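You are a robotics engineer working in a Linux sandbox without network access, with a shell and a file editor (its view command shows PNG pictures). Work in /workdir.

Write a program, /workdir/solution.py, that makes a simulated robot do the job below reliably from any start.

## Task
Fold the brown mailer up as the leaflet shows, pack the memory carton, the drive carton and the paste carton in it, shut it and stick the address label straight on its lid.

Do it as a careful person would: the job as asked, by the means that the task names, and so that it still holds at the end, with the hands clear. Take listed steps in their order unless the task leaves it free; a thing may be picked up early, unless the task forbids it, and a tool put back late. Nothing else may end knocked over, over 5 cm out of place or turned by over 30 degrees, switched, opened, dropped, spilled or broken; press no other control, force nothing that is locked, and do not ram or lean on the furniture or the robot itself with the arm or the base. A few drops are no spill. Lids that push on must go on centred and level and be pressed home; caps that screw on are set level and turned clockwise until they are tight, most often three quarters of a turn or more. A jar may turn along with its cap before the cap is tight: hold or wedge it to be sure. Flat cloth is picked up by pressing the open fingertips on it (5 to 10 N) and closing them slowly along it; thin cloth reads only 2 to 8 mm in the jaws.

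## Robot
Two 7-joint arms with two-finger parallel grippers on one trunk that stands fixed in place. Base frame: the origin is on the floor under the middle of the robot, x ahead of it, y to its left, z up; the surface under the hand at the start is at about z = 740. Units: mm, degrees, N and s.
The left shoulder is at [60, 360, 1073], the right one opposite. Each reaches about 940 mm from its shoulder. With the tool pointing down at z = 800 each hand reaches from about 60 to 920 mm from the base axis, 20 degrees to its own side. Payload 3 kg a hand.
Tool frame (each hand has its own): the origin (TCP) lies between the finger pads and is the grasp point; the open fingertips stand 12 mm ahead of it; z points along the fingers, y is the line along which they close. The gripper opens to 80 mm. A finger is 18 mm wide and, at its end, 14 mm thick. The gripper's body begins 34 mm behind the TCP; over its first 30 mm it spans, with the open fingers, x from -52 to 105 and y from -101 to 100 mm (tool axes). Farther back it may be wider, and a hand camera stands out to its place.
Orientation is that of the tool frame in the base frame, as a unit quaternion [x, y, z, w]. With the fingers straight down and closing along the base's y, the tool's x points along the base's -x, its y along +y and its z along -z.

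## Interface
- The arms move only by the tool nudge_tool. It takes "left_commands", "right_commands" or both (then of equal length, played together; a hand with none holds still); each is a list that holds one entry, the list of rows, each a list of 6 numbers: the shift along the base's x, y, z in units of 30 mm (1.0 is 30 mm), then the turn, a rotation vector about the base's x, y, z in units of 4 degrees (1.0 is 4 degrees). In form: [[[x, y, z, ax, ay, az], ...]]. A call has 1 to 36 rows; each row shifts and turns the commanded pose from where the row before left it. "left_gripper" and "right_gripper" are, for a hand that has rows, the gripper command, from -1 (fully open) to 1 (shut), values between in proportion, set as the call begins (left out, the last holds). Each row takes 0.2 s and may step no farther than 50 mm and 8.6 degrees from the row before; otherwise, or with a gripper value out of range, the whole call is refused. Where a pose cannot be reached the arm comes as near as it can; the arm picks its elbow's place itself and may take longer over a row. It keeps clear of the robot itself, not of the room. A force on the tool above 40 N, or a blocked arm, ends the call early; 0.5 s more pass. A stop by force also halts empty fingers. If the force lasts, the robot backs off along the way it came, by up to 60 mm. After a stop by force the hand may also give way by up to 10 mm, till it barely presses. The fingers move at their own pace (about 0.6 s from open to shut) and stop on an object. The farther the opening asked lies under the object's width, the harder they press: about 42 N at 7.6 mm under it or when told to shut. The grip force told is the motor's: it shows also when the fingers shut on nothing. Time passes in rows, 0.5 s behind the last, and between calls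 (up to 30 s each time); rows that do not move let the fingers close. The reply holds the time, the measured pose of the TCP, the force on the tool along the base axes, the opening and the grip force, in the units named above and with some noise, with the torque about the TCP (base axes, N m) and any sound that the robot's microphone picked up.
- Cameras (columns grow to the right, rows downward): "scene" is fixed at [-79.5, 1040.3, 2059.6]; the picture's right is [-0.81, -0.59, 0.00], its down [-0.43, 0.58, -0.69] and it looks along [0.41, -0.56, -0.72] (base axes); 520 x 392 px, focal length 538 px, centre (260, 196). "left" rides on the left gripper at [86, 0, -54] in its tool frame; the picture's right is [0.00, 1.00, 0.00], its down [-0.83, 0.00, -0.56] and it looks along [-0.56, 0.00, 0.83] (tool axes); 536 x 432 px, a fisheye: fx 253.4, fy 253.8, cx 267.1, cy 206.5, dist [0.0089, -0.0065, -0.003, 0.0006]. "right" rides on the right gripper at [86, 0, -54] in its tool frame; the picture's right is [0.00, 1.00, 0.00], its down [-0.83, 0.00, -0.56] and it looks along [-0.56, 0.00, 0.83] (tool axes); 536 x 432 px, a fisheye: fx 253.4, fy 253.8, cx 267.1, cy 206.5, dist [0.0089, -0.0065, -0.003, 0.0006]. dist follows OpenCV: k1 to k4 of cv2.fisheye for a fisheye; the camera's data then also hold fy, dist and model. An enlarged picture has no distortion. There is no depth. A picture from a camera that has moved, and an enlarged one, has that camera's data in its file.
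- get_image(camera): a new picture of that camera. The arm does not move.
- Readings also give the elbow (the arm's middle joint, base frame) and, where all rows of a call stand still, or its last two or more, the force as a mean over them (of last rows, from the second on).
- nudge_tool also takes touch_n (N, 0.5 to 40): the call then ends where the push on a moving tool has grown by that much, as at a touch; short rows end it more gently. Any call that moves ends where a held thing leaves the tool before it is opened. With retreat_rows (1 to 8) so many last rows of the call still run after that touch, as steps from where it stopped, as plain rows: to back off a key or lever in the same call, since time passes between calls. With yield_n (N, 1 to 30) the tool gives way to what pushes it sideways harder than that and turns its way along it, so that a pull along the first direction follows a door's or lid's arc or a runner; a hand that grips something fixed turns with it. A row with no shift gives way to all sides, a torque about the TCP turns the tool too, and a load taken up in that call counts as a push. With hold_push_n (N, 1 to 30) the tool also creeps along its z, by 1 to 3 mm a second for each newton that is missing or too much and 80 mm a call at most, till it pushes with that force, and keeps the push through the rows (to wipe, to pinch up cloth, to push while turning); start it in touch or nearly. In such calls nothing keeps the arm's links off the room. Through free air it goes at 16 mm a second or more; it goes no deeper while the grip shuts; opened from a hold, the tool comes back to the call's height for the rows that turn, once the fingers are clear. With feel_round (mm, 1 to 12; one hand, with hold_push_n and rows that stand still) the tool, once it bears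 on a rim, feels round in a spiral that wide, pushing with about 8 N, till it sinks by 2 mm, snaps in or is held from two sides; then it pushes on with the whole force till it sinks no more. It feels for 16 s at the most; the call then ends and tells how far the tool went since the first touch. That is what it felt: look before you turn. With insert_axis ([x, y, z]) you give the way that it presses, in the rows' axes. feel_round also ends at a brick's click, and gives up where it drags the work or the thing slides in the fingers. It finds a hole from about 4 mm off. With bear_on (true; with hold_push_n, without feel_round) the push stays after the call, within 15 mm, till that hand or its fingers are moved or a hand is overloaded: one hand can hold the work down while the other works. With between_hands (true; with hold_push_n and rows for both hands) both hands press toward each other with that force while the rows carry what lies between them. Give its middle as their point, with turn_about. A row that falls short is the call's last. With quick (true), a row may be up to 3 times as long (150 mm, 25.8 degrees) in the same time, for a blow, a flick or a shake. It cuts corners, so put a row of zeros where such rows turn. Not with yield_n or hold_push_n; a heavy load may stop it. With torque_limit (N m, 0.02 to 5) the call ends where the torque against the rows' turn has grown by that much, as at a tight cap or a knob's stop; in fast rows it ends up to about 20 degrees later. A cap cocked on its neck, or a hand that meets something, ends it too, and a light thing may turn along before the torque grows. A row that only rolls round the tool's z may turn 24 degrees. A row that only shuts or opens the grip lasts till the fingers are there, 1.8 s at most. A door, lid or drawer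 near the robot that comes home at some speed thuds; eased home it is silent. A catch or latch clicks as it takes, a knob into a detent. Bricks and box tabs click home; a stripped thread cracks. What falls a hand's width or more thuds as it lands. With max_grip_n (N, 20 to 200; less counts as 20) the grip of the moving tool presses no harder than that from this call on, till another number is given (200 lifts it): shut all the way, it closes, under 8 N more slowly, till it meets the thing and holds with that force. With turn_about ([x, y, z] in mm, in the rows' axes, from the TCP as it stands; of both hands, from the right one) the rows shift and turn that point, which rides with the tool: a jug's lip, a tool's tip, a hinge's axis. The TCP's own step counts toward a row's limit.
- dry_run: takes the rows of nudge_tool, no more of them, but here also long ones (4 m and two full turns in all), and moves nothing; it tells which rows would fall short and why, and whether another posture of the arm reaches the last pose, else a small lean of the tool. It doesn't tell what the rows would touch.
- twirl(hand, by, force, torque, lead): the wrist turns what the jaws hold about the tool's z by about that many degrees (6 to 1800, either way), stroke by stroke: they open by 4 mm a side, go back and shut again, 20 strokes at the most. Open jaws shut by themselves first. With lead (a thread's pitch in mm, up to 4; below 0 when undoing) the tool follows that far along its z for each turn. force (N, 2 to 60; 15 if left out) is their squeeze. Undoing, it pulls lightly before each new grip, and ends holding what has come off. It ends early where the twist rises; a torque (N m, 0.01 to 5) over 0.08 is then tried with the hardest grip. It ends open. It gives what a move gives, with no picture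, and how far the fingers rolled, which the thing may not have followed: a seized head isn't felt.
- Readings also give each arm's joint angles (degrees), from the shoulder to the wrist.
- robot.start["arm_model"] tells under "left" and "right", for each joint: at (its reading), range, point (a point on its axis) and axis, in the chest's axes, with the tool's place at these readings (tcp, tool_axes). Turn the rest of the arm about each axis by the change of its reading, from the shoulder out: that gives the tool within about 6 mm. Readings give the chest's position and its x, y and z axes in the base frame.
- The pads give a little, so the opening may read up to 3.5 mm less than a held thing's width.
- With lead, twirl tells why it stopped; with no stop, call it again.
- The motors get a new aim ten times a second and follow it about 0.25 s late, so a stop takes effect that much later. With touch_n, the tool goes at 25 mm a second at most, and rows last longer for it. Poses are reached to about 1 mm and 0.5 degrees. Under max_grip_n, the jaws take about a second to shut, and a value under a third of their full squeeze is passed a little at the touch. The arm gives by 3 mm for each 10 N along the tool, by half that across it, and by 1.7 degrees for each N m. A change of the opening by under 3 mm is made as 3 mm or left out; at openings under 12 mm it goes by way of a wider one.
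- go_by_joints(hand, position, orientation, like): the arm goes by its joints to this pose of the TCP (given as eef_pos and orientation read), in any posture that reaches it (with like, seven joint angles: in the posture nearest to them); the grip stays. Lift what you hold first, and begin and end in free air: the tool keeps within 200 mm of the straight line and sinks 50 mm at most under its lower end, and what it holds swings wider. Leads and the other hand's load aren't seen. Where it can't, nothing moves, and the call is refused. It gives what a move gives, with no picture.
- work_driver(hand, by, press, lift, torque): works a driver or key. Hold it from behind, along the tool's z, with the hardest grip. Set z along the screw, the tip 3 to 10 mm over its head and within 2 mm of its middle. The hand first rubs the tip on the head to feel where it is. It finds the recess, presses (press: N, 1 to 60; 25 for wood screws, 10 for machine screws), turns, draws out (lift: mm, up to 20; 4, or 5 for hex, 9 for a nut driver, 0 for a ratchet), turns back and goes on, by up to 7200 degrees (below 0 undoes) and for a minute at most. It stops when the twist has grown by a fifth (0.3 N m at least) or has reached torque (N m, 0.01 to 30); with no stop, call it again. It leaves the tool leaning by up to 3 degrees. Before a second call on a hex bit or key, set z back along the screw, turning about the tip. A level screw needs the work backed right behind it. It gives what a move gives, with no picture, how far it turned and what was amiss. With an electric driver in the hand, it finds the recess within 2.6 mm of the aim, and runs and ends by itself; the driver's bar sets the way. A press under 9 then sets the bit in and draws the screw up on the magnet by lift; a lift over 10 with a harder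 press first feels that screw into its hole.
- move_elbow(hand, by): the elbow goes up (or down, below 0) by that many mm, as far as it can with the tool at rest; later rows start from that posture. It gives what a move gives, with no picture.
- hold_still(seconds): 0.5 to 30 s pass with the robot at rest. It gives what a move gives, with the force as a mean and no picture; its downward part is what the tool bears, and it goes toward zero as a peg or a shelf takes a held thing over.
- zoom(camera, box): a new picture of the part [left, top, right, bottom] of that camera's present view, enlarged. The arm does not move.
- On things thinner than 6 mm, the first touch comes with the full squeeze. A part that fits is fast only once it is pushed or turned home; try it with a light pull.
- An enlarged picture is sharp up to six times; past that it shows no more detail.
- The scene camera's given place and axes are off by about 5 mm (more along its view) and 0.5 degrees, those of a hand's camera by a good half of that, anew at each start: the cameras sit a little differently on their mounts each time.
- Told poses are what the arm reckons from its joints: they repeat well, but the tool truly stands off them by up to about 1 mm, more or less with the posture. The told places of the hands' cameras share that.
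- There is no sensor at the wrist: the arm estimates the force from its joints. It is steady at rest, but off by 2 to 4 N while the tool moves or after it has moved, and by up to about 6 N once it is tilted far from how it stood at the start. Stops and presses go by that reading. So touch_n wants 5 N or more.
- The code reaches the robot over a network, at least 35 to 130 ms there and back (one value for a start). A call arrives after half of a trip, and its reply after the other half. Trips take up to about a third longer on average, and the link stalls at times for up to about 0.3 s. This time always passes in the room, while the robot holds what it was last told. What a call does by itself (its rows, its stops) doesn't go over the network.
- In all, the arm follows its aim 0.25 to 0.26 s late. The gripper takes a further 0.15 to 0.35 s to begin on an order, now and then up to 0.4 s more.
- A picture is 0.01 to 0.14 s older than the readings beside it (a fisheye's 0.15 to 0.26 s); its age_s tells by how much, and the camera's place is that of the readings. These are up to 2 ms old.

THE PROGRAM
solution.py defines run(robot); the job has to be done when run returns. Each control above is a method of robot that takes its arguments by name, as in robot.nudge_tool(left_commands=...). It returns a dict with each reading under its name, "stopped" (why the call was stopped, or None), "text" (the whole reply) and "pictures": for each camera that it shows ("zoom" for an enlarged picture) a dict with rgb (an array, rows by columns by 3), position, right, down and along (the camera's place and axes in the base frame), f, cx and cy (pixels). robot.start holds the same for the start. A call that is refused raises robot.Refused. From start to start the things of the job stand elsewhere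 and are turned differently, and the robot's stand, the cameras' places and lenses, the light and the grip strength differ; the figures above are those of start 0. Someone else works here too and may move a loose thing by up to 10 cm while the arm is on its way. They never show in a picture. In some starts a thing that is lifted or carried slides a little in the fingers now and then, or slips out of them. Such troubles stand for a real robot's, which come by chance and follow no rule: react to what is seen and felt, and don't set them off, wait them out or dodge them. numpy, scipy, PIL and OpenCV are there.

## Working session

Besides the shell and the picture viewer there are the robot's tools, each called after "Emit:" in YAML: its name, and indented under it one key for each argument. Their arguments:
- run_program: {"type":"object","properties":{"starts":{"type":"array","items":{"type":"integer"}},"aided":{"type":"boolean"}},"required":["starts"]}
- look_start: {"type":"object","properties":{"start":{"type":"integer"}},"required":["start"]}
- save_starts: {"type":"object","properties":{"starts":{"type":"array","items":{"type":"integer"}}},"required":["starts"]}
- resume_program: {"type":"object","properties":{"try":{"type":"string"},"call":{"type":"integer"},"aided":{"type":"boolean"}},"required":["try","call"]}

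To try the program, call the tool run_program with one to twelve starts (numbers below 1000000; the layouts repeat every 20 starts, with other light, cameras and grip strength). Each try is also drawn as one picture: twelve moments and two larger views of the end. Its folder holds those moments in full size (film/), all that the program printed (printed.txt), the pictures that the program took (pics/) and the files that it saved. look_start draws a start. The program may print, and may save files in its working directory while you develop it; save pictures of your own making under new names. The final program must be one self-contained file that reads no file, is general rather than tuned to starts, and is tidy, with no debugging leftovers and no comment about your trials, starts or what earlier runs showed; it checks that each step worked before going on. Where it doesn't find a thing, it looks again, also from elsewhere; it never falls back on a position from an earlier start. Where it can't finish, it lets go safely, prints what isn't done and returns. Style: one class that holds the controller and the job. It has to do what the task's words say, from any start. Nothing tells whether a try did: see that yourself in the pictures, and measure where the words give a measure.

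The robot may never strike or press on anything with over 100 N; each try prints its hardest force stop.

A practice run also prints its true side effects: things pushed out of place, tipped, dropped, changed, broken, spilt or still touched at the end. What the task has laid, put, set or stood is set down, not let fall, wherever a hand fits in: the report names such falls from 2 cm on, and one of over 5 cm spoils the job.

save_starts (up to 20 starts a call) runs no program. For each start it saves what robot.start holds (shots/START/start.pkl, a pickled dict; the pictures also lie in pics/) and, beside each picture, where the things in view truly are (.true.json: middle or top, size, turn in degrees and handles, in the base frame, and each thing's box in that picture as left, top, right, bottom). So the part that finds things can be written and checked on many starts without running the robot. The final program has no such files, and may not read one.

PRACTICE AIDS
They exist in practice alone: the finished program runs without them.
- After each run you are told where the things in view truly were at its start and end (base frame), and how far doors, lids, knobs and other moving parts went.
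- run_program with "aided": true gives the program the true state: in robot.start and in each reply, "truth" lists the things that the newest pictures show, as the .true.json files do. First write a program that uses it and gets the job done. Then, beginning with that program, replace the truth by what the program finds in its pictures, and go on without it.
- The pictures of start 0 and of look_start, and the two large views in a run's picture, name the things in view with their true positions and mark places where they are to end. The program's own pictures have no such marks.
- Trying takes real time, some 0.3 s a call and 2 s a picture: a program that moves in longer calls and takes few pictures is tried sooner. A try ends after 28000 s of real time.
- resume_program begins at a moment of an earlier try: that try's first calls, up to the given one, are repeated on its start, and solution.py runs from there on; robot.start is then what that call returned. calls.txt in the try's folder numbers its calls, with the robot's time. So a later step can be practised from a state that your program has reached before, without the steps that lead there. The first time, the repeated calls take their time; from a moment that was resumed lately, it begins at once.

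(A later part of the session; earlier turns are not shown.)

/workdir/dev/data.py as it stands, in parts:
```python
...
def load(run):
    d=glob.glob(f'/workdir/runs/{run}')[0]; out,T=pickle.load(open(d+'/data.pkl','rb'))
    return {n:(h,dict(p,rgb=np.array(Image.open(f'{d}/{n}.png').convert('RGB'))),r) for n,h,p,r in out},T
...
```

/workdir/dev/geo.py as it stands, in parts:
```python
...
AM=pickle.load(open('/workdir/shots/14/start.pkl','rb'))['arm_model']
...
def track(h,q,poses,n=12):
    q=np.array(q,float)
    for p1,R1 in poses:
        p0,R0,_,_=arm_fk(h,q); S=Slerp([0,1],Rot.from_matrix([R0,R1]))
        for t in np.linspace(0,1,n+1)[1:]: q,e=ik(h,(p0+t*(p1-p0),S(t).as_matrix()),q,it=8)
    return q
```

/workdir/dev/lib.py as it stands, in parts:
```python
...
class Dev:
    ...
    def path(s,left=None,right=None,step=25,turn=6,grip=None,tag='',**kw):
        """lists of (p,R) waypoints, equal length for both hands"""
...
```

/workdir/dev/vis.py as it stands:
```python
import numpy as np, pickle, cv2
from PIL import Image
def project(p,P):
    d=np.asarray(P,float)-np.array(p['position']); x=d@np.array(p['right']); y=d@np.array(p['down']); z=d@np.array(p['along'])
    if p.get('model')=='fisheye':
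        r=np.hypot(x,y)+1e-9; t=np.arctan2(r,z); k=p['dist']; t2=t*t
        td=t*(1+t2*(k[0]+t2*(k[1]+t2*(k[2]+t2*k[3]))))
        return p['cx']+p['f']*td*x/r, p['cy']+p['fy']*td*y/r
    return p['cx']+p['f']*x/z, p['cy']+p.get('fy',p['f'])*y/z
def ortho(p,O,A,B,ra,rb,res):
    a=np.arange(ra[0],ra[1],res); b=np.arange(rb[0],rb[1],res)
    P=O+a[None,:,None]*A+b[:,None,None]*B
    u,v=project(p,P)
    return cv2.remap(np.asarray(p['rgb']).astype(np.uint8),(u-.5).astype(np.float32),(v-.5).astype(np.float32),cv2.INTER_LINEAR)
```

```bash
cd /workdir; cat src/overlay.py; cat src/x1.py; cat dev/geo.py
```

```text
import pickle, sys, time, traceback
from PIL import Image
np.set_printoptions(precision=1, suppress=True, linewidth=200)
TRUE = {'front': 'front wall', 'back': 'back wall', 'lid': 'lid', 'tuck': 'tuck flap'}
for _n in HAND.values():
    TRUE.update({f'{_n} front ear': f'{_n} front ear', f'{_n} back ear': f'{_n} back ear', f'{_n} wing': f'{_n} lid wing',
                 f'{_n} outer': f'{_n} outer wall', f'{_n} top': f'{_n} wall top', f'{_n} inner': f'{_n} inner wall'})
KEEP = ('mounts', 'place', 'folds', 'holder', 'held_by', 'anchor', 'cartons', 'carried', 'label', 'near_edge', 'right_edge', 'back', 'work_place', 'aim', 'slip')


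class Done(BaseException):
    pass


class Dev(MailerJob):
    override, first, last, state, keep_pictures = False, None, None, None, True

    def __init__(s, robot):
        s.T, s.now, s.n, s.out, s.meta, s.notes = {}, [], 0, open('log.txt', 'w'), [], []
        super().__init__(robot)
        s.truth(robot.start)
        if s.state:
            s.n, state = s.state
            for k, v in state.items(): setattr(s, k, v)

    def log(s, *a):
        print(f"[{s.n}] t{s.reading['time']:.0f}", *a, file=s.out, flush=True)

    def note(s, *a):
        s.log('**', *a); s.notes.append(f'[{s.n}]' + ' '.join(map(str, a))[:90])

    def truth(s, r):
        t = r.get('truth')
        if t:
            t = t['things'] if isinstance(t, dict) else t
            s.now = [x['name'].replace('brown mailer ', '') for x in t]
            s.T.update(zip(s.now, t))

    def true_place(s):
        m = s.T.get('brown mailer')
        return vec(*m['centre'][:2], wrap(m['yaw'] + 90)) if m and 'brown mailer' in s.now else None

    def angles(s):
        ab = lambda n: ''.join(w[0] for w in n.split()).upper()
        p = s.true_place()
        return ' '.join(f"{ab(n)}={s.T[n]['now']:.0f}" for n in sorted(s.now) if 'now' in s.T[n] and abs(s.T[n]['now']) > 1.6) + \
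            ('' if p is None or s.place is None else f" |err {s.place - p} t{s.T['brown mailer']['tilt']}")

    def call(s, control, **a):
        s.n += 1
        where = '/'.join(f.name for f in traceback.extract_stack()[:-1] if f.name not in ('play', 'move', 'call', 'run', 'work', 'attempt', 'shift', '<module>', '<lambda>', '<listcomp>'))
        r = super().call(control, **a); s.truth(r)
        hands = [h for h in SIDE if h + '_commands' in a or a.get('hand') == h]
        if hands:
            f = lambda v, n=0: ','.join(f'{x:.{n}f}' for x in v)
            loc = (lambda p: p) if s.place is None else s.local
            extra = ' / '.join(l for l in r['text'].split('\n') if 'heard' in l or 'short by' in l or 'leant' in l)[:200]
            s.log('/'.join(where.split('/')[-3:]), *[f"{h[0]}({f(loc(s.pose(h)[0]), 1)}) F({f(s.force(h) @ turn(Z, 0 if s.place is None else s.place[2]))}) w{s.opening(h):.0f} j{f(s.reading[h + '_joint angles'])} e{f(s.reading[h + '_elbow'])}" for h in hands], s.angles(), extra)
            if r['stopped'] and 'as was asked' not in r['stopped']: s.note('STOP', where.split('/')[-1], r['stopped'][11:75])
            elif 'short by' in extra: s.note('SHORT', '/'.join(where.split('/')[-2:]), extra[:60])
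        return r

    def develop(s, hand, picture):
        if s.keep_pictures:
            Image.fromarray(np.asarray(picture['rgb']).astype(np.uint8)).save(f'v{s.n:03d}.png')
            s.meta.append(dict(n=s.n, hand=hand, picture={k: v for k, v in picture.items() if k != 'rgb'}, by=[f.name for f in traceback.extract_stack()[-7:-2]],
                               reading={k: v for k, v in s.reading.items() if k.startswith(('left', 'right'))}, place=s.place, folds=dict(s.folds),
                               mounts=dict(s.mounts), truth=dict(s.T), now=list(s.now)))
        return super().develop(hand, picture)

    def overlap(s, views, place):
        s.iou = super().overlap(views, place); s.ious.append(round(float(s.iou), 2))
        return s.iou

    def look(s, *hands, folds=()):
        s.ious, before, nominal = [], s.place, dict(s.folds)
        try: moved = super().look(*hands, folds=folds)
        except RuntimeError:
            s.note('UNSEEN', s.ious)
            if not s.override: raise
            moved = 0
        p = s.true_place()
        s.log('LOOK', hands, s.ious, f'moved {moved:.1f}', '' if p is None else f'err {s.place - p}', *[f"{n} {s.folds[n]:.0f}/{s.T.get(TRUE[n], {}).get('now', -99):.0f}" for n in folds])
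        if p is not None and s.distance(s.place, p) > 6.5:
            s.note('PLACE', s.place - p)
            if s.override:
                s.place = p; moved = s.distance(before, p)
                if s.holder: s.hold(s.holder, s.held_by)
        for n in folds:
            if TRUE[n] in s.now and abs(s.T[TRUE[n]]['now'] - s.folds[n]) > 12:
                s.note('FOLD', n, f"{s.folds[n]:.0f}/{s.T[TRUE[n]]['now']:.0f}")
                if s.override: s.folds[n] = s.T[TRUE[n]]['now']
            elif TRUE[n] not in s.now and s.override: s.folds[n] = nominal[n]
        return moved

    def find_carton(s, views, name, guess, span):
        p, score = super().find_carton(views, name, guess, span); t = s.T.get(name + ' carton')
        s.log('CARTON', name, p, f'{score:.2f}', t and (p - vec(*t['centre'][:2], t['yaw']), t['tilt']))
        return p, score

    def find_label(s, views, guess, span):
        p, score = super().find_label(views, guess, span); t = s.T.get('address label')
        s.log('LABEL', p, f'{score:.2f}', t and p - vec(*t['centre'][:2], t['yaw'] + 90))
        return p, score

    def plan(s):
        r = super().plan(); s.log('PLAN', s.place, '->', r[0][-1], r[1], r[2], s.near_edge, s.right_edge)
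        return r

    def label_slip(s):
        try: slip = super().label_slip()
        except RuntimeError:
            s.note('NOLABEL')
            if not s.override: raise
            slip = np.zeros(3); s.carried = 'label'
        s.log('SLIP', slip, s.T.get('address label'))
        return slip

    def attempt(s, what, step, *a, **k):
        if s.first:
            if not what.startswith(s.first): return
            s.first = None
        pickle.dump((s.n, {k: getattr(s, k) for k in KEEP if hasattr(s, k)}), open(f'state{s.n:03d}.pkl', 'wb'))
        s.log('=====', what)
        if s.last and what.startswith(s.last): raise Done
        def logged(*a):
            try: return step(*a)
            except RuntimeError as e: s.note('FAIL', what, e); raise
        return super().attempt(what, logged, *a, **k)


def run(robot):
    job = Dev(robot)
    out, sys.stdout = sys.stdout, job.out
    try: job.work()
    except Done: pass
    except Exception: job.note('CRASH'); traceback.print_exc(file=job.out)
    finally:
        sys.stdout = out; job.log('END', job.angles()); pickle.dump(job.meta, open('meta.pkl', 'wb'))
        print(job.n, 'calls,', len(job.notes), 'notes')
def run(robot):
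    j=Dev(robot); j.place=vec(480,40,0); rec=[]
    def note(tag): rec.append((tag,{k:v for k,v in j.reading.items() if k.startswith(('left','right'))},dict(j.aim)))
    up=lambda p:shifted(p,Z*130)
    def tour(tag):
        for pts in ([(45,230,90,22)],[(45,205,24,22)],):
            j.play({h:[up(j.straddle_pose(s,*p)) for p in pts] for s,h in HAND.items()}); note(tag)
        for sl in ((2,66),(24,82),(50,99),(70,109),(50,95)):
            j.play({h:[shifted(up(j.inner_grip(s,*sl)),Y*s*60)] for s,h in HAND.items()},12); note(tag)
        for p in ((58,240,120,35),(58,150,38,45),(58,150,52,12),(58,150,37,0)):
            j.play({h:[up(j.straddle_pose(s,*p))] for s,h in HAND.items()},12); note(tag)
        j.play({h:[j.tcp((60,s*255,280),downward(s*90))] for s,h in HAND.items()},48,8.5); note(tag)
        j.play({h:[j.tcp((0,s*240,280),downward(180))] for s,h in HAND.items()},48,8.5); note(tag)
    j.play({h:[j.tcp((0,s*240,280),downward(180))] for s,h in HAND.items()},48,8.5); note('start')
    tour('up')
    for h in SIDE:
        r=j.call('move_elbow',hand=h,by=-230); j.aim[h]=j.pose(h); print(r['text'][-300:] if h==LEFT else '')
    note('elbow'); tour('out'); tour('out2')
    pickle.dump(rec,open('rec.pkl','wb'))
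import numpy as np, pickle, cv2
from scipy.spatial.transform import Rotation as Rot
np.set_printoptions(precision=1, suppress=True, linewidth=200)
X,Y,Z=np.eye(3)
def V(*a): return np.array(a,float)
def rot(a,d): return Rot.from_rotvec(np.asarray(a,float)/np.linalg.norm(a)*np.radians(d)).as_matrix()
def mir(p): return [(u,-v) for u,v in p]
def rect(u0,u1,v0,v1): return [(u0,v0),(u1,v0),(u1,v1),(u0,v1)]
ear=[(60,95.5),(60,146),(63,148.5),(108,148.5),(122,124),(123.5,95.5)]
wing=[(128,87),(130,100),(138,115),(153,132),(174,147),(208,147),(228,87)]
# name: parent, hinge point, axis, polygon
PAN={'B':(None,None,None,rect(-56.5,56.5,-98,98)),
 'FW':('B',(-56.5,0),Y,rect(-125.5,-56.5,-95.5,95.5)),'BW':('B',(56.5,0),-Y,rect(56.5,124.5,-95.5,95.5)),
 'L':('BW',(124.5,0),-Y,rect(124.5,234,-87.5,87.5)),
 'T':('L',(234,0),-Y,[(234,-83),(278,-83),(291,-76),(296.5,-63),(296.5,63),(291,76),(278,83),(234,83)])}
for s,n in ((1,'L'),(-1,'R')):
    m=(lambda p:p) if s>0 else mir
    PAN[n+'BE']=('BW',(0,s*95.2),s*X,m(ear)); PAN[n+'FE']=('FW',(0,s*95.2),s*X,m([(-u,v) for u,v in ear]))
    PAN[n+'LW']=('L',(0,s*87),s*X,m(wing))
    PAN[n+'OW']=('B',(0,s*98),s*X,m(rect(-58.5,58.5,98,166.3))); PAN[n+'WT']=(n+'OW',(0,s*166.3),s*X,m(rect(-58.5,58.5,166.3,173.1)))
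    PAN[n+'IW']=(n+'WT',(0,s*173.1),s*X,m([(-54,173.1),(54,173.1),(51,240.5),(-51,240.5)]))
def sample(poly,step=7):
    p=np.array(poly,float); out=[]
    for a,b in zip(p,np.roll(p,-1,0)):
        n=max(1,int(np.linalg.norm(b-a)/3.5)); out+=[a+(b-a)*k/n for k in range(n)]
    lo,hi=p.min(0),p.max(0)
    for u in np.arange(lo[0]+3,hi[0],step):
        for v in np.arange(lo[1]+3,hi[1],step):
            if cv2.pointPolygonTest(p.astype(np.float32),(float(u),float(v)),False)>0: out.append((u,v))
    return np.column_stack([np.array(out),np.full(len(out),1.35)])
PTS={n:sample(v[3]) for n,v in PAN.items()}
def fk(A):
    T={}
    for n,(par,h,ax,_) in PAN.items():
        if par is None: T[n]=(np.eye(3),np.zeros(3)); continue
        R=rot(ax,A.get(n,0)); c=V(*h,1.35); Rp,tp=T[par]; T[n]=(Rp@R,Rp@(c-R@c)+tp)
    return T
def cloud(A): T=fk(A); return {n:PTS[n]@T[n][0].T+T[n][1] for n in PAN}
def box(p,c,h,r=0):
    q=np.abs(p-c)-(np.array(h)-r); return np.linalg.norm(np.maximum(q,0),axis=1)+np.minimum(q.max(1),0)-r
def caps(p,a,b,r):
    a,b=V(*a),V(*b); t=np.clip((p-a)@(b-a)/((b-a)@(b-a)),0,1); return np.linalg.norm(p-a-t[:,None]*(b-a),axis=1)-r
def parts(p,g):
    out={}
    for s,n in ((1,'f+'),(-1,'f-')):
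        th=14+12*np.clip((12-p[:,2])/46,0,1); q=np.column_stack([np.abs(p[:,0])-9,np.abs(s*p[:,1]-g/2-th/2)-th/2,np.abs(p[:,2]+11)-23])
        out[n]=np.linalg.norm(np.maximum(q,0),axis=1)+np.minimum(q.max(1),0)
    out['body']=box(p,V(0,0,-67),(31.5,101,33),8); out['block']=box(p,V(-41,0,-65),(11,18,23))
    out['cam']=np.minimum(box(p,V(90,0,-54),(16,14,18),3),caps(p,(31,0,-98),(88,0,-58),6))
    r=np.hypot(p[:,0],p[:,1]); out['wrist']=np.minimum(np.maximum(r-47,np.abs(p[:,2]+180)-80),box(p,V(0,0,-118),(32,90,18),10))
    return out
def corners(g):
    c=[(x,s*y,12) for x in(-9,9) for s in(1,-1) for y in(g/2,g/2+14)]
    b=[(x,y,z) for x in(-29,29) for y in(-98,98) for z in(-36,-98)]
    return {'f':np.array(c),'body':np.array(b,float),'cam':np.array([(x,y,z) for x in(75,105) for y in(-14,14) for z in(-36,-72)],float),'block':np.array([(-52,y,z) for y in(-18,18) for z in(-42,-88)],float)}
def clear(pose,g,C,skip=()):
    """sorted list of (clearance, part, panel)"""
    p,R=pose; names=list(C); allp=np.vstack([C[n] for n in names]); idx=np.cumsum([0]+[len(C[n]) for n in names])
    S=parts((allp-p)@R,g); out=[]
    for k,dv in S.items():
        m=np.minimum.reduceat(dv,idx[:-1])
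        out+=[(float(x)-1.35,k,n) for x,n in zip(m,names) if (k,n) not in skip]
    for k,c in corners(g).items():
        if (k,'table') not in skip: out.append((float((c@R.T+p)[:,2].min()),k,'table'))
    return sorted(out)
def show(c,n=4): return ' '.join(f'{k}/{p}:{x:.0f}' for x,k,p in c[:n])
def frame(z,x):
    z=np.asarray(z,float)/np.linalg.norm(z); x=np.asarray(x,float)-z*np.dot(x,z); x/=np.linalg.norm(x); return np.column_stack([x,np.cross(z,x),z])
class Fake:
    M=np.eye(3); O=np.zeros(3)
    def P(s,u,v,z): return V(u,v,z)
    def tool(s,xdir,tilt=0):
        x=V(*xdir); x/=np.linalg.norm(x); return frame(-Z*np.cos(np.radians(tilt))-x*np.sin(np.radians(tilt)),x)
AM=pickle.load(open('/workdir/shots/14/start.pkl','rb'))['arm_model']
def arm_fk(h,q):
    m=AM[h]; R=np.eye(3); t=np.zeros(3); ax=[]; pt=[]
    for a,c,q0,qi in zip(m['axis'],m['point'],m['at'],q):
        a=V(*a); c=V(*c); ax.append(R@a); pt.append(R@c+t+V(0,0,1073)); Q=rot(a,qi-q0); t=R@(c-Q@c)+t; R=R@Q
    return R@V(*m['tcp'])+t+V(0,0,1073),R@np.array(m['tool_axes']).T,np.array(ax),np.array(pt)
def ik(h,pose,q,it=40,centre=0.0):
    lim=np.array(AM[h]['range']); q=np.array(q,float); mid=lim.mean(1); half=(lim[:,1]-lim[:,0])/2
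    for _ in range(it):
        p,R,ax,pt=arm_fk(h,q); e=np.r_[(pose[0]-p)/300,Rot.from_matrix(pose[1]@R.T).as_rotvec()]
        J=np.vstack([np.cross(ax,p-pt).T/300,ax.T]); Ji=J.T@np.linalg.inv(J@J.T+1e-3*np.eye(6))
        x=(q-mid)/half; dq=Ji@e*min(1,.3/max(np.linalg.norm(e),1e-9))-centre*(np.eye(7)-Ji@J)@(x**7)
        q=np.clip(q+np.degrees(dq),lim[:,0],lim[:,1])
        if np.linalg.norm(e)<1e-3 and not centre: break
    return q,np.linalg.norm(e)*300
def ik1(h,pose,q,j1,it=60):
    """IK with the first joint fixed"""
    lim=np.array(AM[h]['range']); q=np.array(q,float); q0=q[0]
    for k in range(it):
        q[0]=q0+(j1-q0)*min(1,(k+1)/20)
        p,R,ax,pt=arm_fk(h,q); e=np.r_[(pose[0]-p)/300,Rot.from_matrix(pose[1]@R.T).as_rotvec()]
        J=np.vstack([np.cross(ax,p-pt).T/300,ax.T])[:,1:]
        q[1:]=np.clip(q[1:]+np.degrees(J.T@np.linalg.solve(J@J.T+1e-3*np.eye(6),e)*min(1,.3/max(np.linalg.norm(e),1e-9))),lim[1:,0],lim[1:,1])
    return q,np.linalg.norm(e)*300
def seg(a,b,n=12): return a+np.linspace(0,1,n)[:,None]*(b-a)
def arm_caps(h,q):
    p,R,ax,pt=arm_fk(h,q); w=pt[4]; a5=ax[4]*np.sign(ax[4]@(w-pt[3])); n=ax[5]*(-1 if h=='left' else 1); z=R[:,2]
    return {'fore':(seg(pt[3],w-230*a5),60),'plate':(seg(w+85*n,w-190*a5+70*n),40),'w5':(seg(w-10*n,w+80*n),52),'l6':(seg(w,p-207*z),46),'col':(seg(p-120*z,p-225*z),46),
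            'hand':(seg(p-68*z-70*R[:,1],p-68*z+70*R[:,1]),34),'block':(seg(p-55*z-35*R[:,0],p-78*z-35*R[:,0]),18),'cam':(seg(p-54*z+90*R[:,0],p-95*z+30*R[:,0]),16),'l7':(seg(p-120*z+55*R[:,0],p-135*z+55*R[:,0]),30)}
def arm_gap(ql,qr):
    A,B=arm_caps('left',ql),arm_caps('right',qr)
    return sorted((float(np.linalg.norm(a[:,None]-b[None],axis=2).min()-ra-rb),i,j) for i,(a,ra) in A.items() for j,(b,rb) in B.items())
from scipy.spatial.transform import Slerp
def track(h,q,poses,n=12):
    q=np.array(q,float)
    for p1,R1 in poses:
        p0,R0,_,_=arm_fk(h,q); S=Slerp([0,1],Rot.from_matrix([R0,R1]))
        for t in np.linspace(0,1,n+1)[1:]: q,e=ik(h,(p0+t*(p1-p0),S(t).as_matrix()),q,it=8)
    return q
```

```bash
cd /workdir; cat > /tmp/a.py <<'E'
import sys; sys.path.insert(0,'dev')
from geo import *
rec=pickle.load(open('runs/074_start100/rec.pkl','rb'))
for tag,r,aim in rec:
    s=tag.ljust(6)
    for h in ('left','right'):
        s+=f" {h[0]} p{np.round(r[h+'_eef_pos']).astype(int)} j{np.round(r[h+'_joint angles']).astype(int)} e{np.round(r[h+'_elbow']).astype(int)}"
    print(' '.join(s.split()))
print(AM['left']['range'], AM['left']['at']); print(np.array(AM['left']['point'])); print(np.array(AM['left']['axis']))
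E
python3 /tmp/a.py; cat runs/074_start100/printed.txt | head -20
```

```text
start l p[ 481 280 1020] j[ 5 -17 6 145 2 52 9] e[ 45 352 1399] r p[ 480 -200 1020] j[ 11 -13 10 141 3 52 19] e[ 63 -345 1399]
up l p[474 254 980] j[ 15 -17 -4 155 35 34 -16] e[ 50 369 1399] r p[ 474 -174 979] j[ 21 -13 2 152 37 30 -7] e[ 69 -354 1399]
up l p[473 229 914] j[ 21 -5 -4 154 50 24 -26] e[ 111 346 1395] r p[ 473 -149 914] j[ 26 -1 3 151 51 20 -17] e[ 126 -324 1391]
up l p[480 294 924] j[ 15 -8 -9 155 46 30 -32] e[ 100 363 1397] r p[ 480 -215 923] j[ 21 -5 -3 153 52 26 -26] e[ 111 -345 1395]
up l p[480 273 955] j[ 9 -13 2 155 14 29 0] e[ 69 355 1399] r p[ 480 -194 955] j[ 14 -9 7 152 12 27 12] e[ 85 -343 1398]
up l p[480 237 981] j[ 3 -14 16 150 -12 40 27] e[ 61 337 1399] r p[ 480 -158 981] j[ 11 -8 18 143 -14 43 38] e[ 89 -329 1397]
up l p[480 206 990] j[ 3 -10 23 143 -22 50 39] e[ 75 327 1398] r p[ 480 -126 991] j[ 13 -3 22 134 -24 55 49] e[ 111 -316 1393]
up l p[480 241 980] j[ 4 -14 14 151 -6 37 22] e[ 57 341 1399] r p[ 480 -161 981] j[ 11 -9 16 145 -9 40 34] e[ 83 -332 1398]
up l p[ 474 263 1016] j[ 18 -21 -14 153 44 44 -25] e[ 31 391 1397] r p[ 474 -183 1017] j[ 25 -18 -8 152 50 37 -19] e[ 47 -379 1399]
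up l p[473 178 937] j[ 29 -5 -14 151 78 40 -48] e[ 115 352 1395] r p[474 -98 938] j[ 34 -1 -7 146 87 34 -46] e[ 130 -324 1390]
up l p[474 165 940] j[ 25 -6 0 152 19 23 10] e[ 102 340 1396] r p[474 -85 940] j[ 35 -1 -1 146 14 22 22] e[ 125 -317 1390]
up l p[473 162 920] j[ 21 -2 5 150 -8 26 33] e[ 121 329 1392] r p[474 -82 920] j[ 36 3 -1 142 -10 29 42] e[ 143 -303 1384]
up l p[ 539 296 1020] j[ 19 -7 -11 135 -2 52 -81] e[ 102 362 1397] r p[ 539 -216 1021] j[ 27 -5 -10 132 -1 53 -73] e[ 116 -348 1395]
up l p[ 479 280 1020] j[ 13 -17 -2 146 -1 51 12] e[ 45 367 1399] r p[ 479 -200 1021] j[ 25 -13 -4 141 -2 52 22] e[ 69 -362 1399]
elbow l p[ 480 281 1020] j[ 98 -77 -69 139 -66 93 60] e[ 176 648 1174] r p[ 479 -200 1020] j[111 -76 -71 135 -67 93 69] e[ 241 -612 1175]
out l p[473 255 980] j[ 86 -82 -80 150 -72 66 57] e[ 121 676 1130] r p[ 474 -174 980] j[100 -83 -81 147 -78 65 69] e[ 196 -652 1126]
out l p[473 230 914] j[ 91 -81 -91 150 -82 59 61] e[ 149 671 1120] r p[ 474 -149 913] j[106 -83 -92 146 -88 59 73] e[ 223 -640 1112]
out l p[479 295 924] j[ 81 -80 -90 151 -75 58 50] e[ 91 680 1128] r p[ 480 -215 924] j[ 94 -81 -90 149 -81 57 62] e[ 162 -666 1122]
out l p[480 273 956] j[ 88 -69 -80 149 -73 66 58] e[ 132 652 1200] r p[ 480 -194 955] j[103 -70 -81 145 -76 68 70] e[ 205 -628 1191]
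out l p[479 238 982] j[100 -57 -74 144 -69 77 66] e[ 183 593 1266] r p[ 480 -157 981] j[117 -58 -78 137 -70 81 74] e[ 249 -555 1255]
out l p[479 207 992] j[110 -48 -75 138 -65 83 69] e[ 212 539 1301] r p[ 480 -127 991] j[129 -50 -81 130 -65 88 76] e[ 270 -491 1286]
out l p[480 242 982] j[ 98 -60 -74 144 -69 75 64] e[ 175 609 1250] r p[ 480 -161 981] j[114 -61 -78 138 -70 78 73] e[ 242 -570 1244]
out l p[ 473 264 1017] j[ 79 -82 -79 151 -59 56 48] e[ 83 680 1133] r p[ 474 -184 1016] j[ 93 -82 -80 150 -68 53 61] e[ 155 -667 1132]
out l p[472 180 938] j[ 92 -82 -98 152 -75 36 56] e[ 154 671 1103] r p[474 -99 937] j[108 -82 -99 146 -86 33 71] e[ 232 -636 1103]
out l p[473 166 941] j[105 -61 -85 146 -73 55 71] e[ 210 604 1230] r p[473 -86 941] j[120 -63 -88 140 -76 57 80] e[ 273 -560 1219]
out l p[473 162 920] j[113 -55 -87 143 -74 62 75] e[ 235 564 1259] r p[474 -82 919] j[129 -57 -91 135 -74 65 82] e[ 291 -514 1245]
out l p[ 539 296 1021] j[101 -69 -75 129 -65 88 -38] e[ 193 627 1205] r p[ 539 -216 1021] j[113 -70 -76 126 -66 89 -29] e[ 248 -595 1200]
out l p[ 478 281 1021] j[ 89 -57 -69 141 -53 77 52] e[ 132 609 1271] r p[ 479 -201 1021] j[103 -56 -72 137 -54 76 62] e[ 194 -584 1269]
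out2 l p[474 253 980] j[ 84 -68 -80 151 -64 54 53] e[ 109 656 1203] r p[ 473 -174 980] j[ 98 -67 -81 148 -68 52 65] e[ 178 -633 1207]
out2 l p[474 228 914] j[ 92 -65 -92 151 -74 45 59] e[ 152 646 1202] r p[ 473 -150 914] j[106 -65 -93 147 -79 44 72] e[ 220 -615 1201]
out2 l p[480 294 923] j[ 81 -69 -90 152 -69 48 46] e[ 94 665 1184] r p[ 479 -214 924] j[ 94 -69 -91 150 -74 46 60] e[ 160 -650 1185]
out2 l p[481 274 955] j[ 86 -59 -80 150 -67 57 55] e[ 123 628 1249] r p[ 480 -194 956] j[100 -59 -81 146 -69 58 67] e[ 188 -604 1248]
out2 l p[480 237 981] j[ 96 -47 -73 144 -63 68 62] e[ 162 565 1306] r p[ 479 -158 982] j[114 -47 -78 138 -62 72 71] e[ 222 -528 1302]
out2 l p[481 206 991] j[106 -38 -74 139 -59 75 65] e[ 185 507 1336] r p[ 480 -127 992] j[126 -38 -82 131 -58 79 72] e[ 236 -464 1328]
out2 l p[480 241 981] j[ 94 -50 -73 146 -64 66 61] e[ 155 581 1294] r p[ 479 -162 981] j[110 -49 -77 140 -63 68 70] e[ 215 -545 1293]
out2 l p[ 474 264 1016] j[ 79 -79 -79 152 -57 53 46] e[ 80 677 1151] r p[ 473 -184 1016] j[ 92 -76 -80 150 -64 49 59] e[ 149 -662 1161]
out2 l p[474 179 937] j[ 93 -78 -99 152 -72 32 54] e[ 159 666 1128] r p[473 -99 938] j[ 108 -77 -100 146 -83 28 72] e[ 234 -630 1130]
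out2 l p[474 165 940] j[104 -56 -86 146 -70 51 70] e[ 204 590 1255] r p[473 -86 941] j[120 -58 -88 140 -73 53 80] e[ 265 -550 1242]
out2 l p[474 162 919] j[113 -49 -88 144 -70 57 74] e[ 227 547 1283] r p[474 -80 918] j[130 -52 -92 136 -71 61 81] e[ 283 -501 1265]
out2 l p[ 540 296 1020] j[100 -67 -75 130 -63 86 -39] e[ 189 623 1217] r p[ 541 -215 1020] j[112 -66 -77 126 -64 86 -30] e[ 242 -590 1216]
out2 l p[ 480 280 1020] j[ 87 -53 -69 141 -51 73 49] e[ 125 598 1286] r p[ 480 -199 1019] j[103 -53 -72 137 -52 74 60] e[ 189 -575 1282]
[[-164.0, 164.0], [-99.0, 99.0], [-164.0, 164.0], [6.0, 174.0], [-164.0, 164.0], [-33.0, 179.0], [-209.0, 119.0]] [12.95, 3.97, 7.38, 114.14, -0.55, 61.99, 20.58]
[[ 60.  360.    0. ]
 [ 60.  360.    0. ]
 [ 81.3 355.1 315.2]
 [158.5 326.5 309.6]
 [512.3 194.5 201.7]
 [512.3 194.5 201.7]
 [594.6 163.6  94.6]]
[[ 0.   0.  -1. ]
 [ 0.2  1.   0. ]
 [-0.1  0.  -1. ]
 [ 0.3  0.9 -0. ]
 [-0.8  0.3  0.5]
 [ 0.4  0.9 -0. ]
 [ 0.   0.   1. ]]
-0.6]
right_wrist_torque: [-0.12, -0.06, 0.01]
right_grip_width: 79.9
right_finger_force: 0.0
right_joint angles: [24.9, -13.4, -4.0, 141.5, -1.5, 52.0, 22.1]
right_elbow: [68.1, -362.1, 1398.9]
chest position: [0.0, 0.1, 1073.1]
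chest axes: [[1.0, -0.0001, 0.0], [0.0001, 1.0, 0.0], [0.0, 0.0, 1.0]]
```

```bash
cd /workdir; cat > /tmp/a.py <<'E'
import sys; sys.path.insert(0,'dev')
from geo import *
rec=pickle.load(open('runs/074_start100/rec.pkl','rb'))
for (t0,r0,a0),(t1,r1,a1) in zip(rec,rec[1:]):
    if t1=='elbow': continue
    s=t1
    for h in ('left','right'):
        q=track(h,r0[h+'_joint angles'],[a1[h]],n=24)
        s+=f" {np.round(np.array(r1[h+'_joint angles'])-q).astype(int)}"
    print(' '.join(s.split()))
E
python3 /tmp/a.py; ls runs | tail -12; grep -n "crease_wall" runs/073_start104/log.txt | cut -c1-260 | head -20
```

```text
up [0 0 0 0 0 0 0] [0 0 0 0 0 0 0]
up [0 0 0 0 0 0 0] [0 0 0 0 0 0 0]
up [0 0 0 0 0 0 0] [ 0 0 0 0 0 0 -1]
up [ 0 0 0 0 -1 0 0] [0 0 0 0 0 0 0]
up [0 0 0 0 0 0 0] [0 0 0 0 0 0 0]
up [0 0 0 0 0 0 0] [0 0 0 0 0 0 0]
up [ 0 0 0 0 0 -1 0] [0 0 0 0 0 0 0]
up [0 0 0 0 0 0 0] [0 0 0 0 0 0 0]
up [0 0 0 0 0 0 0] [0 0 0 0 0 0 0]
up [-1 0 0 0 0 0 0] [-1 0 1 0 -1 0 1]
up [-1 0 1 0 -1 0 1] [-1 0 0 0 0 0 0]
up [-1 0 1 0 0 0 0] [-1 0 1 0 0 0 0]
up [ 2 0 -2 0 -1 0 1] [ 3 0 -3 0 -1 0 1]
out [-2 10 0 0 6 -8 -3] [-1 8 -1 0 4 -7 -2]
out [ 0 0 0 0 1 0 -1] [ 0 0 0 0 0 0 -1]
out [ 0 4 0 0 2 -3 -1] [ 0 4 0 0 2 -3 -1]
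out [ 0 1 0 0 1 -1 0] [0 0 0 0 0 0 0]
out [0 0 0 0 0 0 0] [0 0 0 0 0 0 0]
out [0 0 0 0 0 0 0] [ 0 1 0 0 0 0 -1]
out [ 0 -1 0 0 0 0 0] [ 0 -1 0 0 0 1 -1]
out [-2 5 0 1 4 -4 -3] [-1 5 0 1 4 -5 -3]
out [0 0 0 0 0 0 0] [ 0 2 0 0 2 -2 -1]
out [ 0 0 0 0 1 0 -1] [-1 0 0 0 0 0 -1]
out [ 0 -1 0 0 0 1 0] [ 0 0 0 0 0 0 -1]
out [0 0 0 0 0 0 0] [0 0 0 0 0 0 0]
out [0 0 0 0 0 0 0] [0 0 0 0 0 0 0]
out2 [0 0 0 0 0 0 0] [0 0 0 0 0 0 0]
out2 [0 0 0 0 0 0 0] [0 0 0 0 0 0 0]
out2 [ 0 0 0 0 0 0 -1] [ 0 0 0 0 0 0 -1]
out2 [0 0 0 0 0 0 0] [0 0 0 0 0 0 0]
out2 [ 0 0 0 0 -1 0 0] [0 0 0 0 0 0 0]
out2 [0 0 0 0 0 0 0] [0 1 0 0 1 0 0]
out2 [ 0 0 0 0 -1 0 -1] [0 0 0 0 0 0 0]
out2 [ 0 0 0 0 0 0 -1] [ 0 0 0 0 0 0 -1]
out2 [0 0 0 0 0 0 0] [ 0 -1 0 0 0 1 0]
out2 [0 0 0 0 0 0 0] [0 0 0 0 0 0 0]
out2 [0 0 0 0 0 0 0] [0 0 0 0 0 0 0]
out2 [ 0 -1 0 0 0 0 0] [0 0 0 0 0 0 0]
out2 [0 0 0 0 0 0 0] [ 1 -1 0 0 -1 1 0]
072_start107
072_start108
072_start109
073_start100
073_start103
073_start104
073_start107
073_start108
073_start113
073_start118
073_start119
074_start100
226:[258] t390 crease_wall/lift_flap/loosen l(-0.3,237.9,19.3) F(-0,-1,1) w0 j3,148,-6,9,10 LBE=86 LFE=89 LOW=-2 L=11 RBE=85 RFE=91 |err [ 0.8 -0.9  1. ] t1 
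227:[259] t391 crease_wall/lift_flap/loosen l(-0.6,237.9,15.3) F(-2,-0,7) w0 j2,148,-6,9,10 LBE=86 LFE=89 LOW=-2 L=11 RBE=85 RFE=91 |err [ 0.8 -0.9  1. ] t1 
228:[260] t392 crease_wall/lift_flap/loosen l(-0.6,257.1,18.7) F(-1,-1,-0) w0 j3,148,-6,9,8 BW=87 LBE=86 LOW=-2 L=11 RBE=85 RFE=91 |err [ 0.8 -0.9 -0. ] t1 
229:[261] t393 crease_wall/lift_flap/loosen l(-0.6,257.6,13.7) F(-1,-1,0) w0 j2,148,-6,8,8 BW=87 LBE=86 LOW=-2 L=11 RBE=85 RFE=91 |err [ 0.8 -0.9 -0. ] t1 
232:[264] t399 crease_wall/lift_flap/loosen l(0.2,259.1,37.5) F(0,-0,1) w0 j3,149,-5,12,7 BW=88 LBE=86 LIW=9 L=10 RBE=85 RFE=91 RLW=3 |err [0.5 0.2 0. ] t0 
233:[265] t400 crease_wall/lift_flap/bend l(-0.4,258.2,14.5) F(-0,-0,1) w0 j2,148,-5,8,8 BW=89 LBE=86 LIW=9 L=10 RBE=85 RFE=91 RLW=3 |err [-0.4  1.1  0.2] t0 
236:[268] t407 crease_wall/lift_flap/bend l(0.1,160.9,69.5) F(-1,0,2) w0 j6,147,-4,18,19 LBE=86 LFE=89 LIW=99 LOW=2 LWT=15 L=8 RBE=84 RLW=4 |err [-2.2  1.8  0.2] t0 
237:[270] t410 crease_wall/lift_flap/bend l(-0.1,234.5,85.0) F(1,-1,0) w0 j5,151,-2,19,8 LBE=86 LFE=89 LIW=52 LWT=4 L=9 RBE=84 RLW=4 |err [-2.2  0.8  0.2] t0 
238:[271] t411 logged/fold_wall/crease_wall l(-5.5,213.2,109.8) F(-1,-0,0) w45 j28,152,61,20,-46 LBE=86 LFE=89 LIW=52 LWT=4 L=8 RBE=84 RLW=4 |err [-2.3  2.1  0.2] t0 
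239:[272] t413 logged/fold_wall/crease_wall l(-0.0,193.5,53.0) F(-0,-2,2) w45 j32,146,73,12,-60 LBE=86 LFE=89 LIW=52 LWT=4 L=8 RBE=84 RLW=4 |err [-2.3  2.1  0.2] t0 
240:[273] t414 fold_wall/crease_wall/grip l(-0.0,193.2,53.3) F(-0,-3,1) w20 j32,146,73,12,-60 LBE=86 LFE=89 LIW=53 LWT=4 L=8 RBE=84 RLW=4 |err [-2.3  2.1  0.2] t0 
241:[274] t416 crease_wall/clamp/grip l(-0.1,193.4,53.4) F(0,-2,1) w3 j32,146,73,12,-60 LBE=86 LFE=89 LIW=59 LWT=6 L=8 RBE=84 RLW=4 |err [-2.3  2.1  0.2] t0 
242:[275] t419 logged/fold_wall/crease_wall l(-1.7,124.3,115.0) F(-1,-1,1) w3 j-28,144,-29,32,51 LBE=86 LFE=89 LIW=61 LLW=-2 LOW=38 LWT=6 L=12 RBE=84 RLW=5 |err [-0.3 12.1 -0.8] t4 
243:[275] t419 ** STOP crease_wall row 15 (left hand): the force on the tool passed its limit at 41
252:[282] t432 logged/fold_wall/crease_wall l(-5.6,214.3,108.8) F(-1,-0,1) w44 j-47,149,71,28,-49 LBE=86 LFE=89 LIW=53 LLW=-2 LOW=27 LWT=4 L=10 RBE=84 RLW=5 |err [0. 0. 0.] t2 
253:[283] t434 logged/fold_wall/crease_wall l(0.1,194.0,53.5) F(-2,-1,3) w44 j-40,143,89,35,-62 LBE=86 LFE=89 LIW=79 LLW=-2 LOW=18 LWT=8 L=9 RBE=84 RLW=5 |err [-4.  7.  1.] t0 
254:[284] t435 fold_wall/crease_wall/grip l(0.1,194.2,53.6) F(-1,-1,2) w20 j-40,143,89,35,-62 LBE=86 LFE=89 LIW=62 LLW=-2 LOW=19 LWT=5 L=8 RBE=84 RLW=5 |err [-4.  6.  0.] t0 
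255:[285] t436 crease_wall/clamp/grip l(0.2,194.1,52.6) F(-1,-1,2) w0 j-40,143,90,35,-62 LBE=86 LFE=89 LIW=54 LLW=-2 LOW=19 LWT=4 L=8 RBE=84 RLW=5 |err [-3.  6.  0.] t0 
263:[292] t449 logged/fold_wall/crease_wall l(-6.1,213.6,110.1) F(-1,-2,3) w45 j-40,148,70,27,-49 LBE=86 LFE=89 LIW=53 LLW=-2 LOW=23 LWT=4 L=8 RBE=84 RLW=5 |err [-1.2  0.4  0.3] t0 
264:[293] t451 logged/fold_wall/crease_wall l(-0.1,190.8,58.9) F(-5,-7,16) w47 j-33,143,87,33,-62 LBE=86 LFE=89 LIW=110 LLW=-2 LOW=-3 LWT=2 L=8 RBE=84 RLW=4 |err [-3.2 -2.6  0.3] t1 
```

```bash
cd /workdir; cat src/mock.py; cat dev/layouts.py; cat src/build.sh; for s in 100 103 104 107 108 113 118 119; do grep PLAN runs/073_start$s/log.txt | cut -c1-220; done
```

```text
import sys; sys.path[:0]=['/workdir','/workdir/dev']
import final as F, numpy as np, pickle, layouts, data
from final import *
D,T=data.load('072_start'+sys.argv[1])
class Rb:
    class Refused(Exception): pass
    start=pickle.load(open(f'/workdir/shots/{int(sys.argv[1])%20}/start.pkl','rb'))
    r=dict(start); n=0; t=0
    def out(s): s.n+=1; return {**s.r,'stopped':None,'text':'heard: click, click\n'}
    def nudge_tool(s,**a):
        for h in SIDE:
            if h+'_commands' in a:
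                rows=a[h+'_commands'][0]; assert 0<len(rows)<=36; p=vec(*s.r[h+'_eef_pos']); R=Rotation.from_quat(s.r[h+'_orientation']); s.t+=.2*len(rows)+.7
                for w in rows:
                    w=np.array(w); assert np.linalg.norm(w[:3])*30<=50.01 and np.linalg.norm(w[3:])*4<=8.601
                    p=p+w[:3]*30; R=Rotation.from_rotvec(w[3:]*4,degrees=True)*R
                s.r[h+'_eef_pos']=p; s.r[h+'_orientation']=R.as_quat(); s.r[h+'_contact_force']=[0,0,0]
                if 'hold_push_n' in a: s.r[h+'_contact_force']=-np.array(a['insert_axis'])*9
                if h+'_gripper' in a: assert abs(a[h+'_gripper'])<=1; s.r[h+'_grip_width']=max(3,40*(1-a[h+'_gripper']))
                if a.get('max_grip_n')==20: s.r[h+'_grip_width']=s.w
        return s.out()
    def hold_still(s,seconds): return s.out()
    def go_by_joints(s,hand,position,orientation,like): s.r[hand+'_eef_pos']=position; s.r[hand+'_orientation']=orientation; return s.out()
    def get_image(s,camera): return {**s.out(),'pictures':{camera:D['a_'+camera[0]][1]}}
class M(MailerJob):
    k=0
    def view_from(s,*a):
        super().view_from(*a); n='abc'[s.k]; s.k+=1; keep=s.reading; V=[]
        for h in SIDE: s.reading=D[n+'_'+h[0]][2]; V.append(s.develop(h,D[n+'_'+h[0]][1]))
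        s.reading=keep; s.V=V; return V
    def look(s,*h,folds=()):
        if s.k==3:
            s.k=4; keep=s.picture; s.picture=lambda h:s.V[h==RIGHT]; print('look',super().look(LEFT,RIGHT,folds=['front','left wing']),s.overlap(s.V,s.place),s.folds['front'],s.folds['left wing']); s.picture=keep; s.folds['front']=s.folds['left wing']=0
            print(s.find_mailer(s.V,s.place+(70,-60,15),(125,125,40)),s.place)
        return 0
    def seek(s,h,find,p): return p
    def pick(s,n): s.robot.w=CARTONS[n][0][1]; super().pick(n)
    def packed(s,n,v): super().packed(n,v); return True
    def label_slip(s):
        try: super().label_slip()
        except RuntimeError: s.carried='label'
        return np.zeros(3)
    def plan(s): r=super().plan(); print(r[0][-1],r[1:],s.near_edge,s.right_edge); return r
r=Rb(); M(r).work(); print(r.n,r.t)
import json,glob,sys,numpy as np
from PIL import Image,ImageDraw
sys.path.insert(0,'/workdir/dev')
import geo,pickle
from vis import project
import cv2
def truth(s):
    T={}
    for f in glob.glob(f'/workdir/shots/{s}/pics/*.true.json'):
        t=json.load(open(f))
        for x in (t['things'] if isinstance(t,dict) else t): T[x['name']]=x
    return T
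def poly(x):
    a=np.radians(x['yaw']); w,h=x['size'][0]/2,x['size'][1]/2
    return [(x['centre'][0]+i*w*np.cos(a)-j*h*np.sin(a),x['centre'][1]+i*w*np.sin(a)+j*h*np.cos(a)) for i,j in((1,1),(1,-1),(-1,-1),(-1,1))]
if __name__=='__main__':
    sc=3.6; W,H=int(1150/sc),int(950/sc); M=Image.new('RGB',(W*5,H*4))
    for s in range(20):
        st=pickle.load(open(f'/workdir/shots/{s}/start.pkl','rb')); T=truth(s)
        ys,xs=np.meshgrid(620-np.arange(W)*sc,1100-np.arange(H)*sc); P=np.stack([xs,ys,np.full_like(xs,740)],-1)
        def warp(n):
            c=st['pictures'][n]; u,v=project(c,P); return cv2.remap(np.asarray(c['rgb']).astype(np.uint8),u.astype(np.float32),v.astype(np.float32),cv2.INTER_LINEAR)
        im=Image.fromarray(np.where((ys>0)[...,None],warp('left'),warp('right'))); d=ImageDraw.Draw(im)
        px=lambda p:[((620-y)/sc,(1100-x)/sc) for x,y in p]
        for n,c in (('label feeder','yellow'),('address label','white'),('memory carton','lime'),('drive carton','cyan'),('paste carton','red')):
            if n in T: d.polygon(px(poly(T[n])),outline=c)
        m=T['brown mailer']; R=geo.rot(geo.Z,m['yaw']+90)[:2,:2]
        for n,v in geo.PAN.items(): d.polygon(px([R@np.array(p)+m['centre'][:2] for p in v[3]]),outline='orange')
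        d.text((3,3),f"{s} ({m['centre'][0]:.0f},{m['centre'][1]:.0f}) {m['yaw']+90:.0f}",fill='red'); M.paste(im,((s%5)*W,(s//5)*H))
    M.save('/tmp/z.png')
#!/bin/bash
# build.sh            -> final program in /workdir/final.py
# build.sh dev 'code' -> solution.py with the logging overlay
cd /workdir/src; cat a_head.py b_see.py c_plan.py d_job.py > ../final.py
if [ "$1" = dev ]; then (cat ../final.py overlay.py; echo "$2") > ../solution.py; fi
python -m pyflakes ../final.py 2>/dev/null; wc -l ../final.py
[16] t19 PLAN [460.4 102.7   3.9] -> [470.  20.   0.] {'memory': array([ 360., -200.,    0.]), 'paste': array([ 770., -170.,    0.])} 3.1736828512396693 312.3537898662243 -258.00314155725
[16] t19 PLAN [383.8  79.9 -29.6] -> [420.  10.  10.] {'memory': array([ 390., -270.,    0.]), 'drive': array([ 550., -240.,   30.])} 6.1594496097337 261.25103754062627 -309.1527101310894
[16] t19 PLAN [517.4 129.1  -4. ] -> [480.  40.  -0.] {'memory': array([ 430., -260.,  150.])} 1.515625 358.86971721875494 -307.673712114498
[16] t19 PLAN [535.5 127.8   2.8] -> [510. 140.   5.] {'drive': array([770., -80., 120.])} 2.8542624922381736 412.43436961665236 -258.82345887061183
[16] t21 PLAN [ 342.7 -108.9   -0.9] -> [450. -60.  20.] {'memory': array([ 660., -230.,   60.]), 'drive': array([ 550., -360.,    0.])} 7.009849058769513 259.62164961583983 -409.6840433229043
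[16] t21 PLAN [388.3 241.2   1.9] -> [410. 150. -10.] {'memory': array([ 320., -150.,  150.]), 'drive': array([520., -80.,  90.]), 'paste': array([610., -70.,  60.])} 10.703985938844578 261.25505093302354 -209.6436696262
[16] t20 PLAN [566.3  58.5 -13.8] -> [490.  70.   5.] {} 0.20111627640036728 358.49101831464674 -358.71862244345107
```

```bash
cd /workdir; python3 dev/layouts.py; python3 -c "
from PIL import Image; print(Image.open('/tmp/z.png').size)"
```

```text
(1595, 1052)
```

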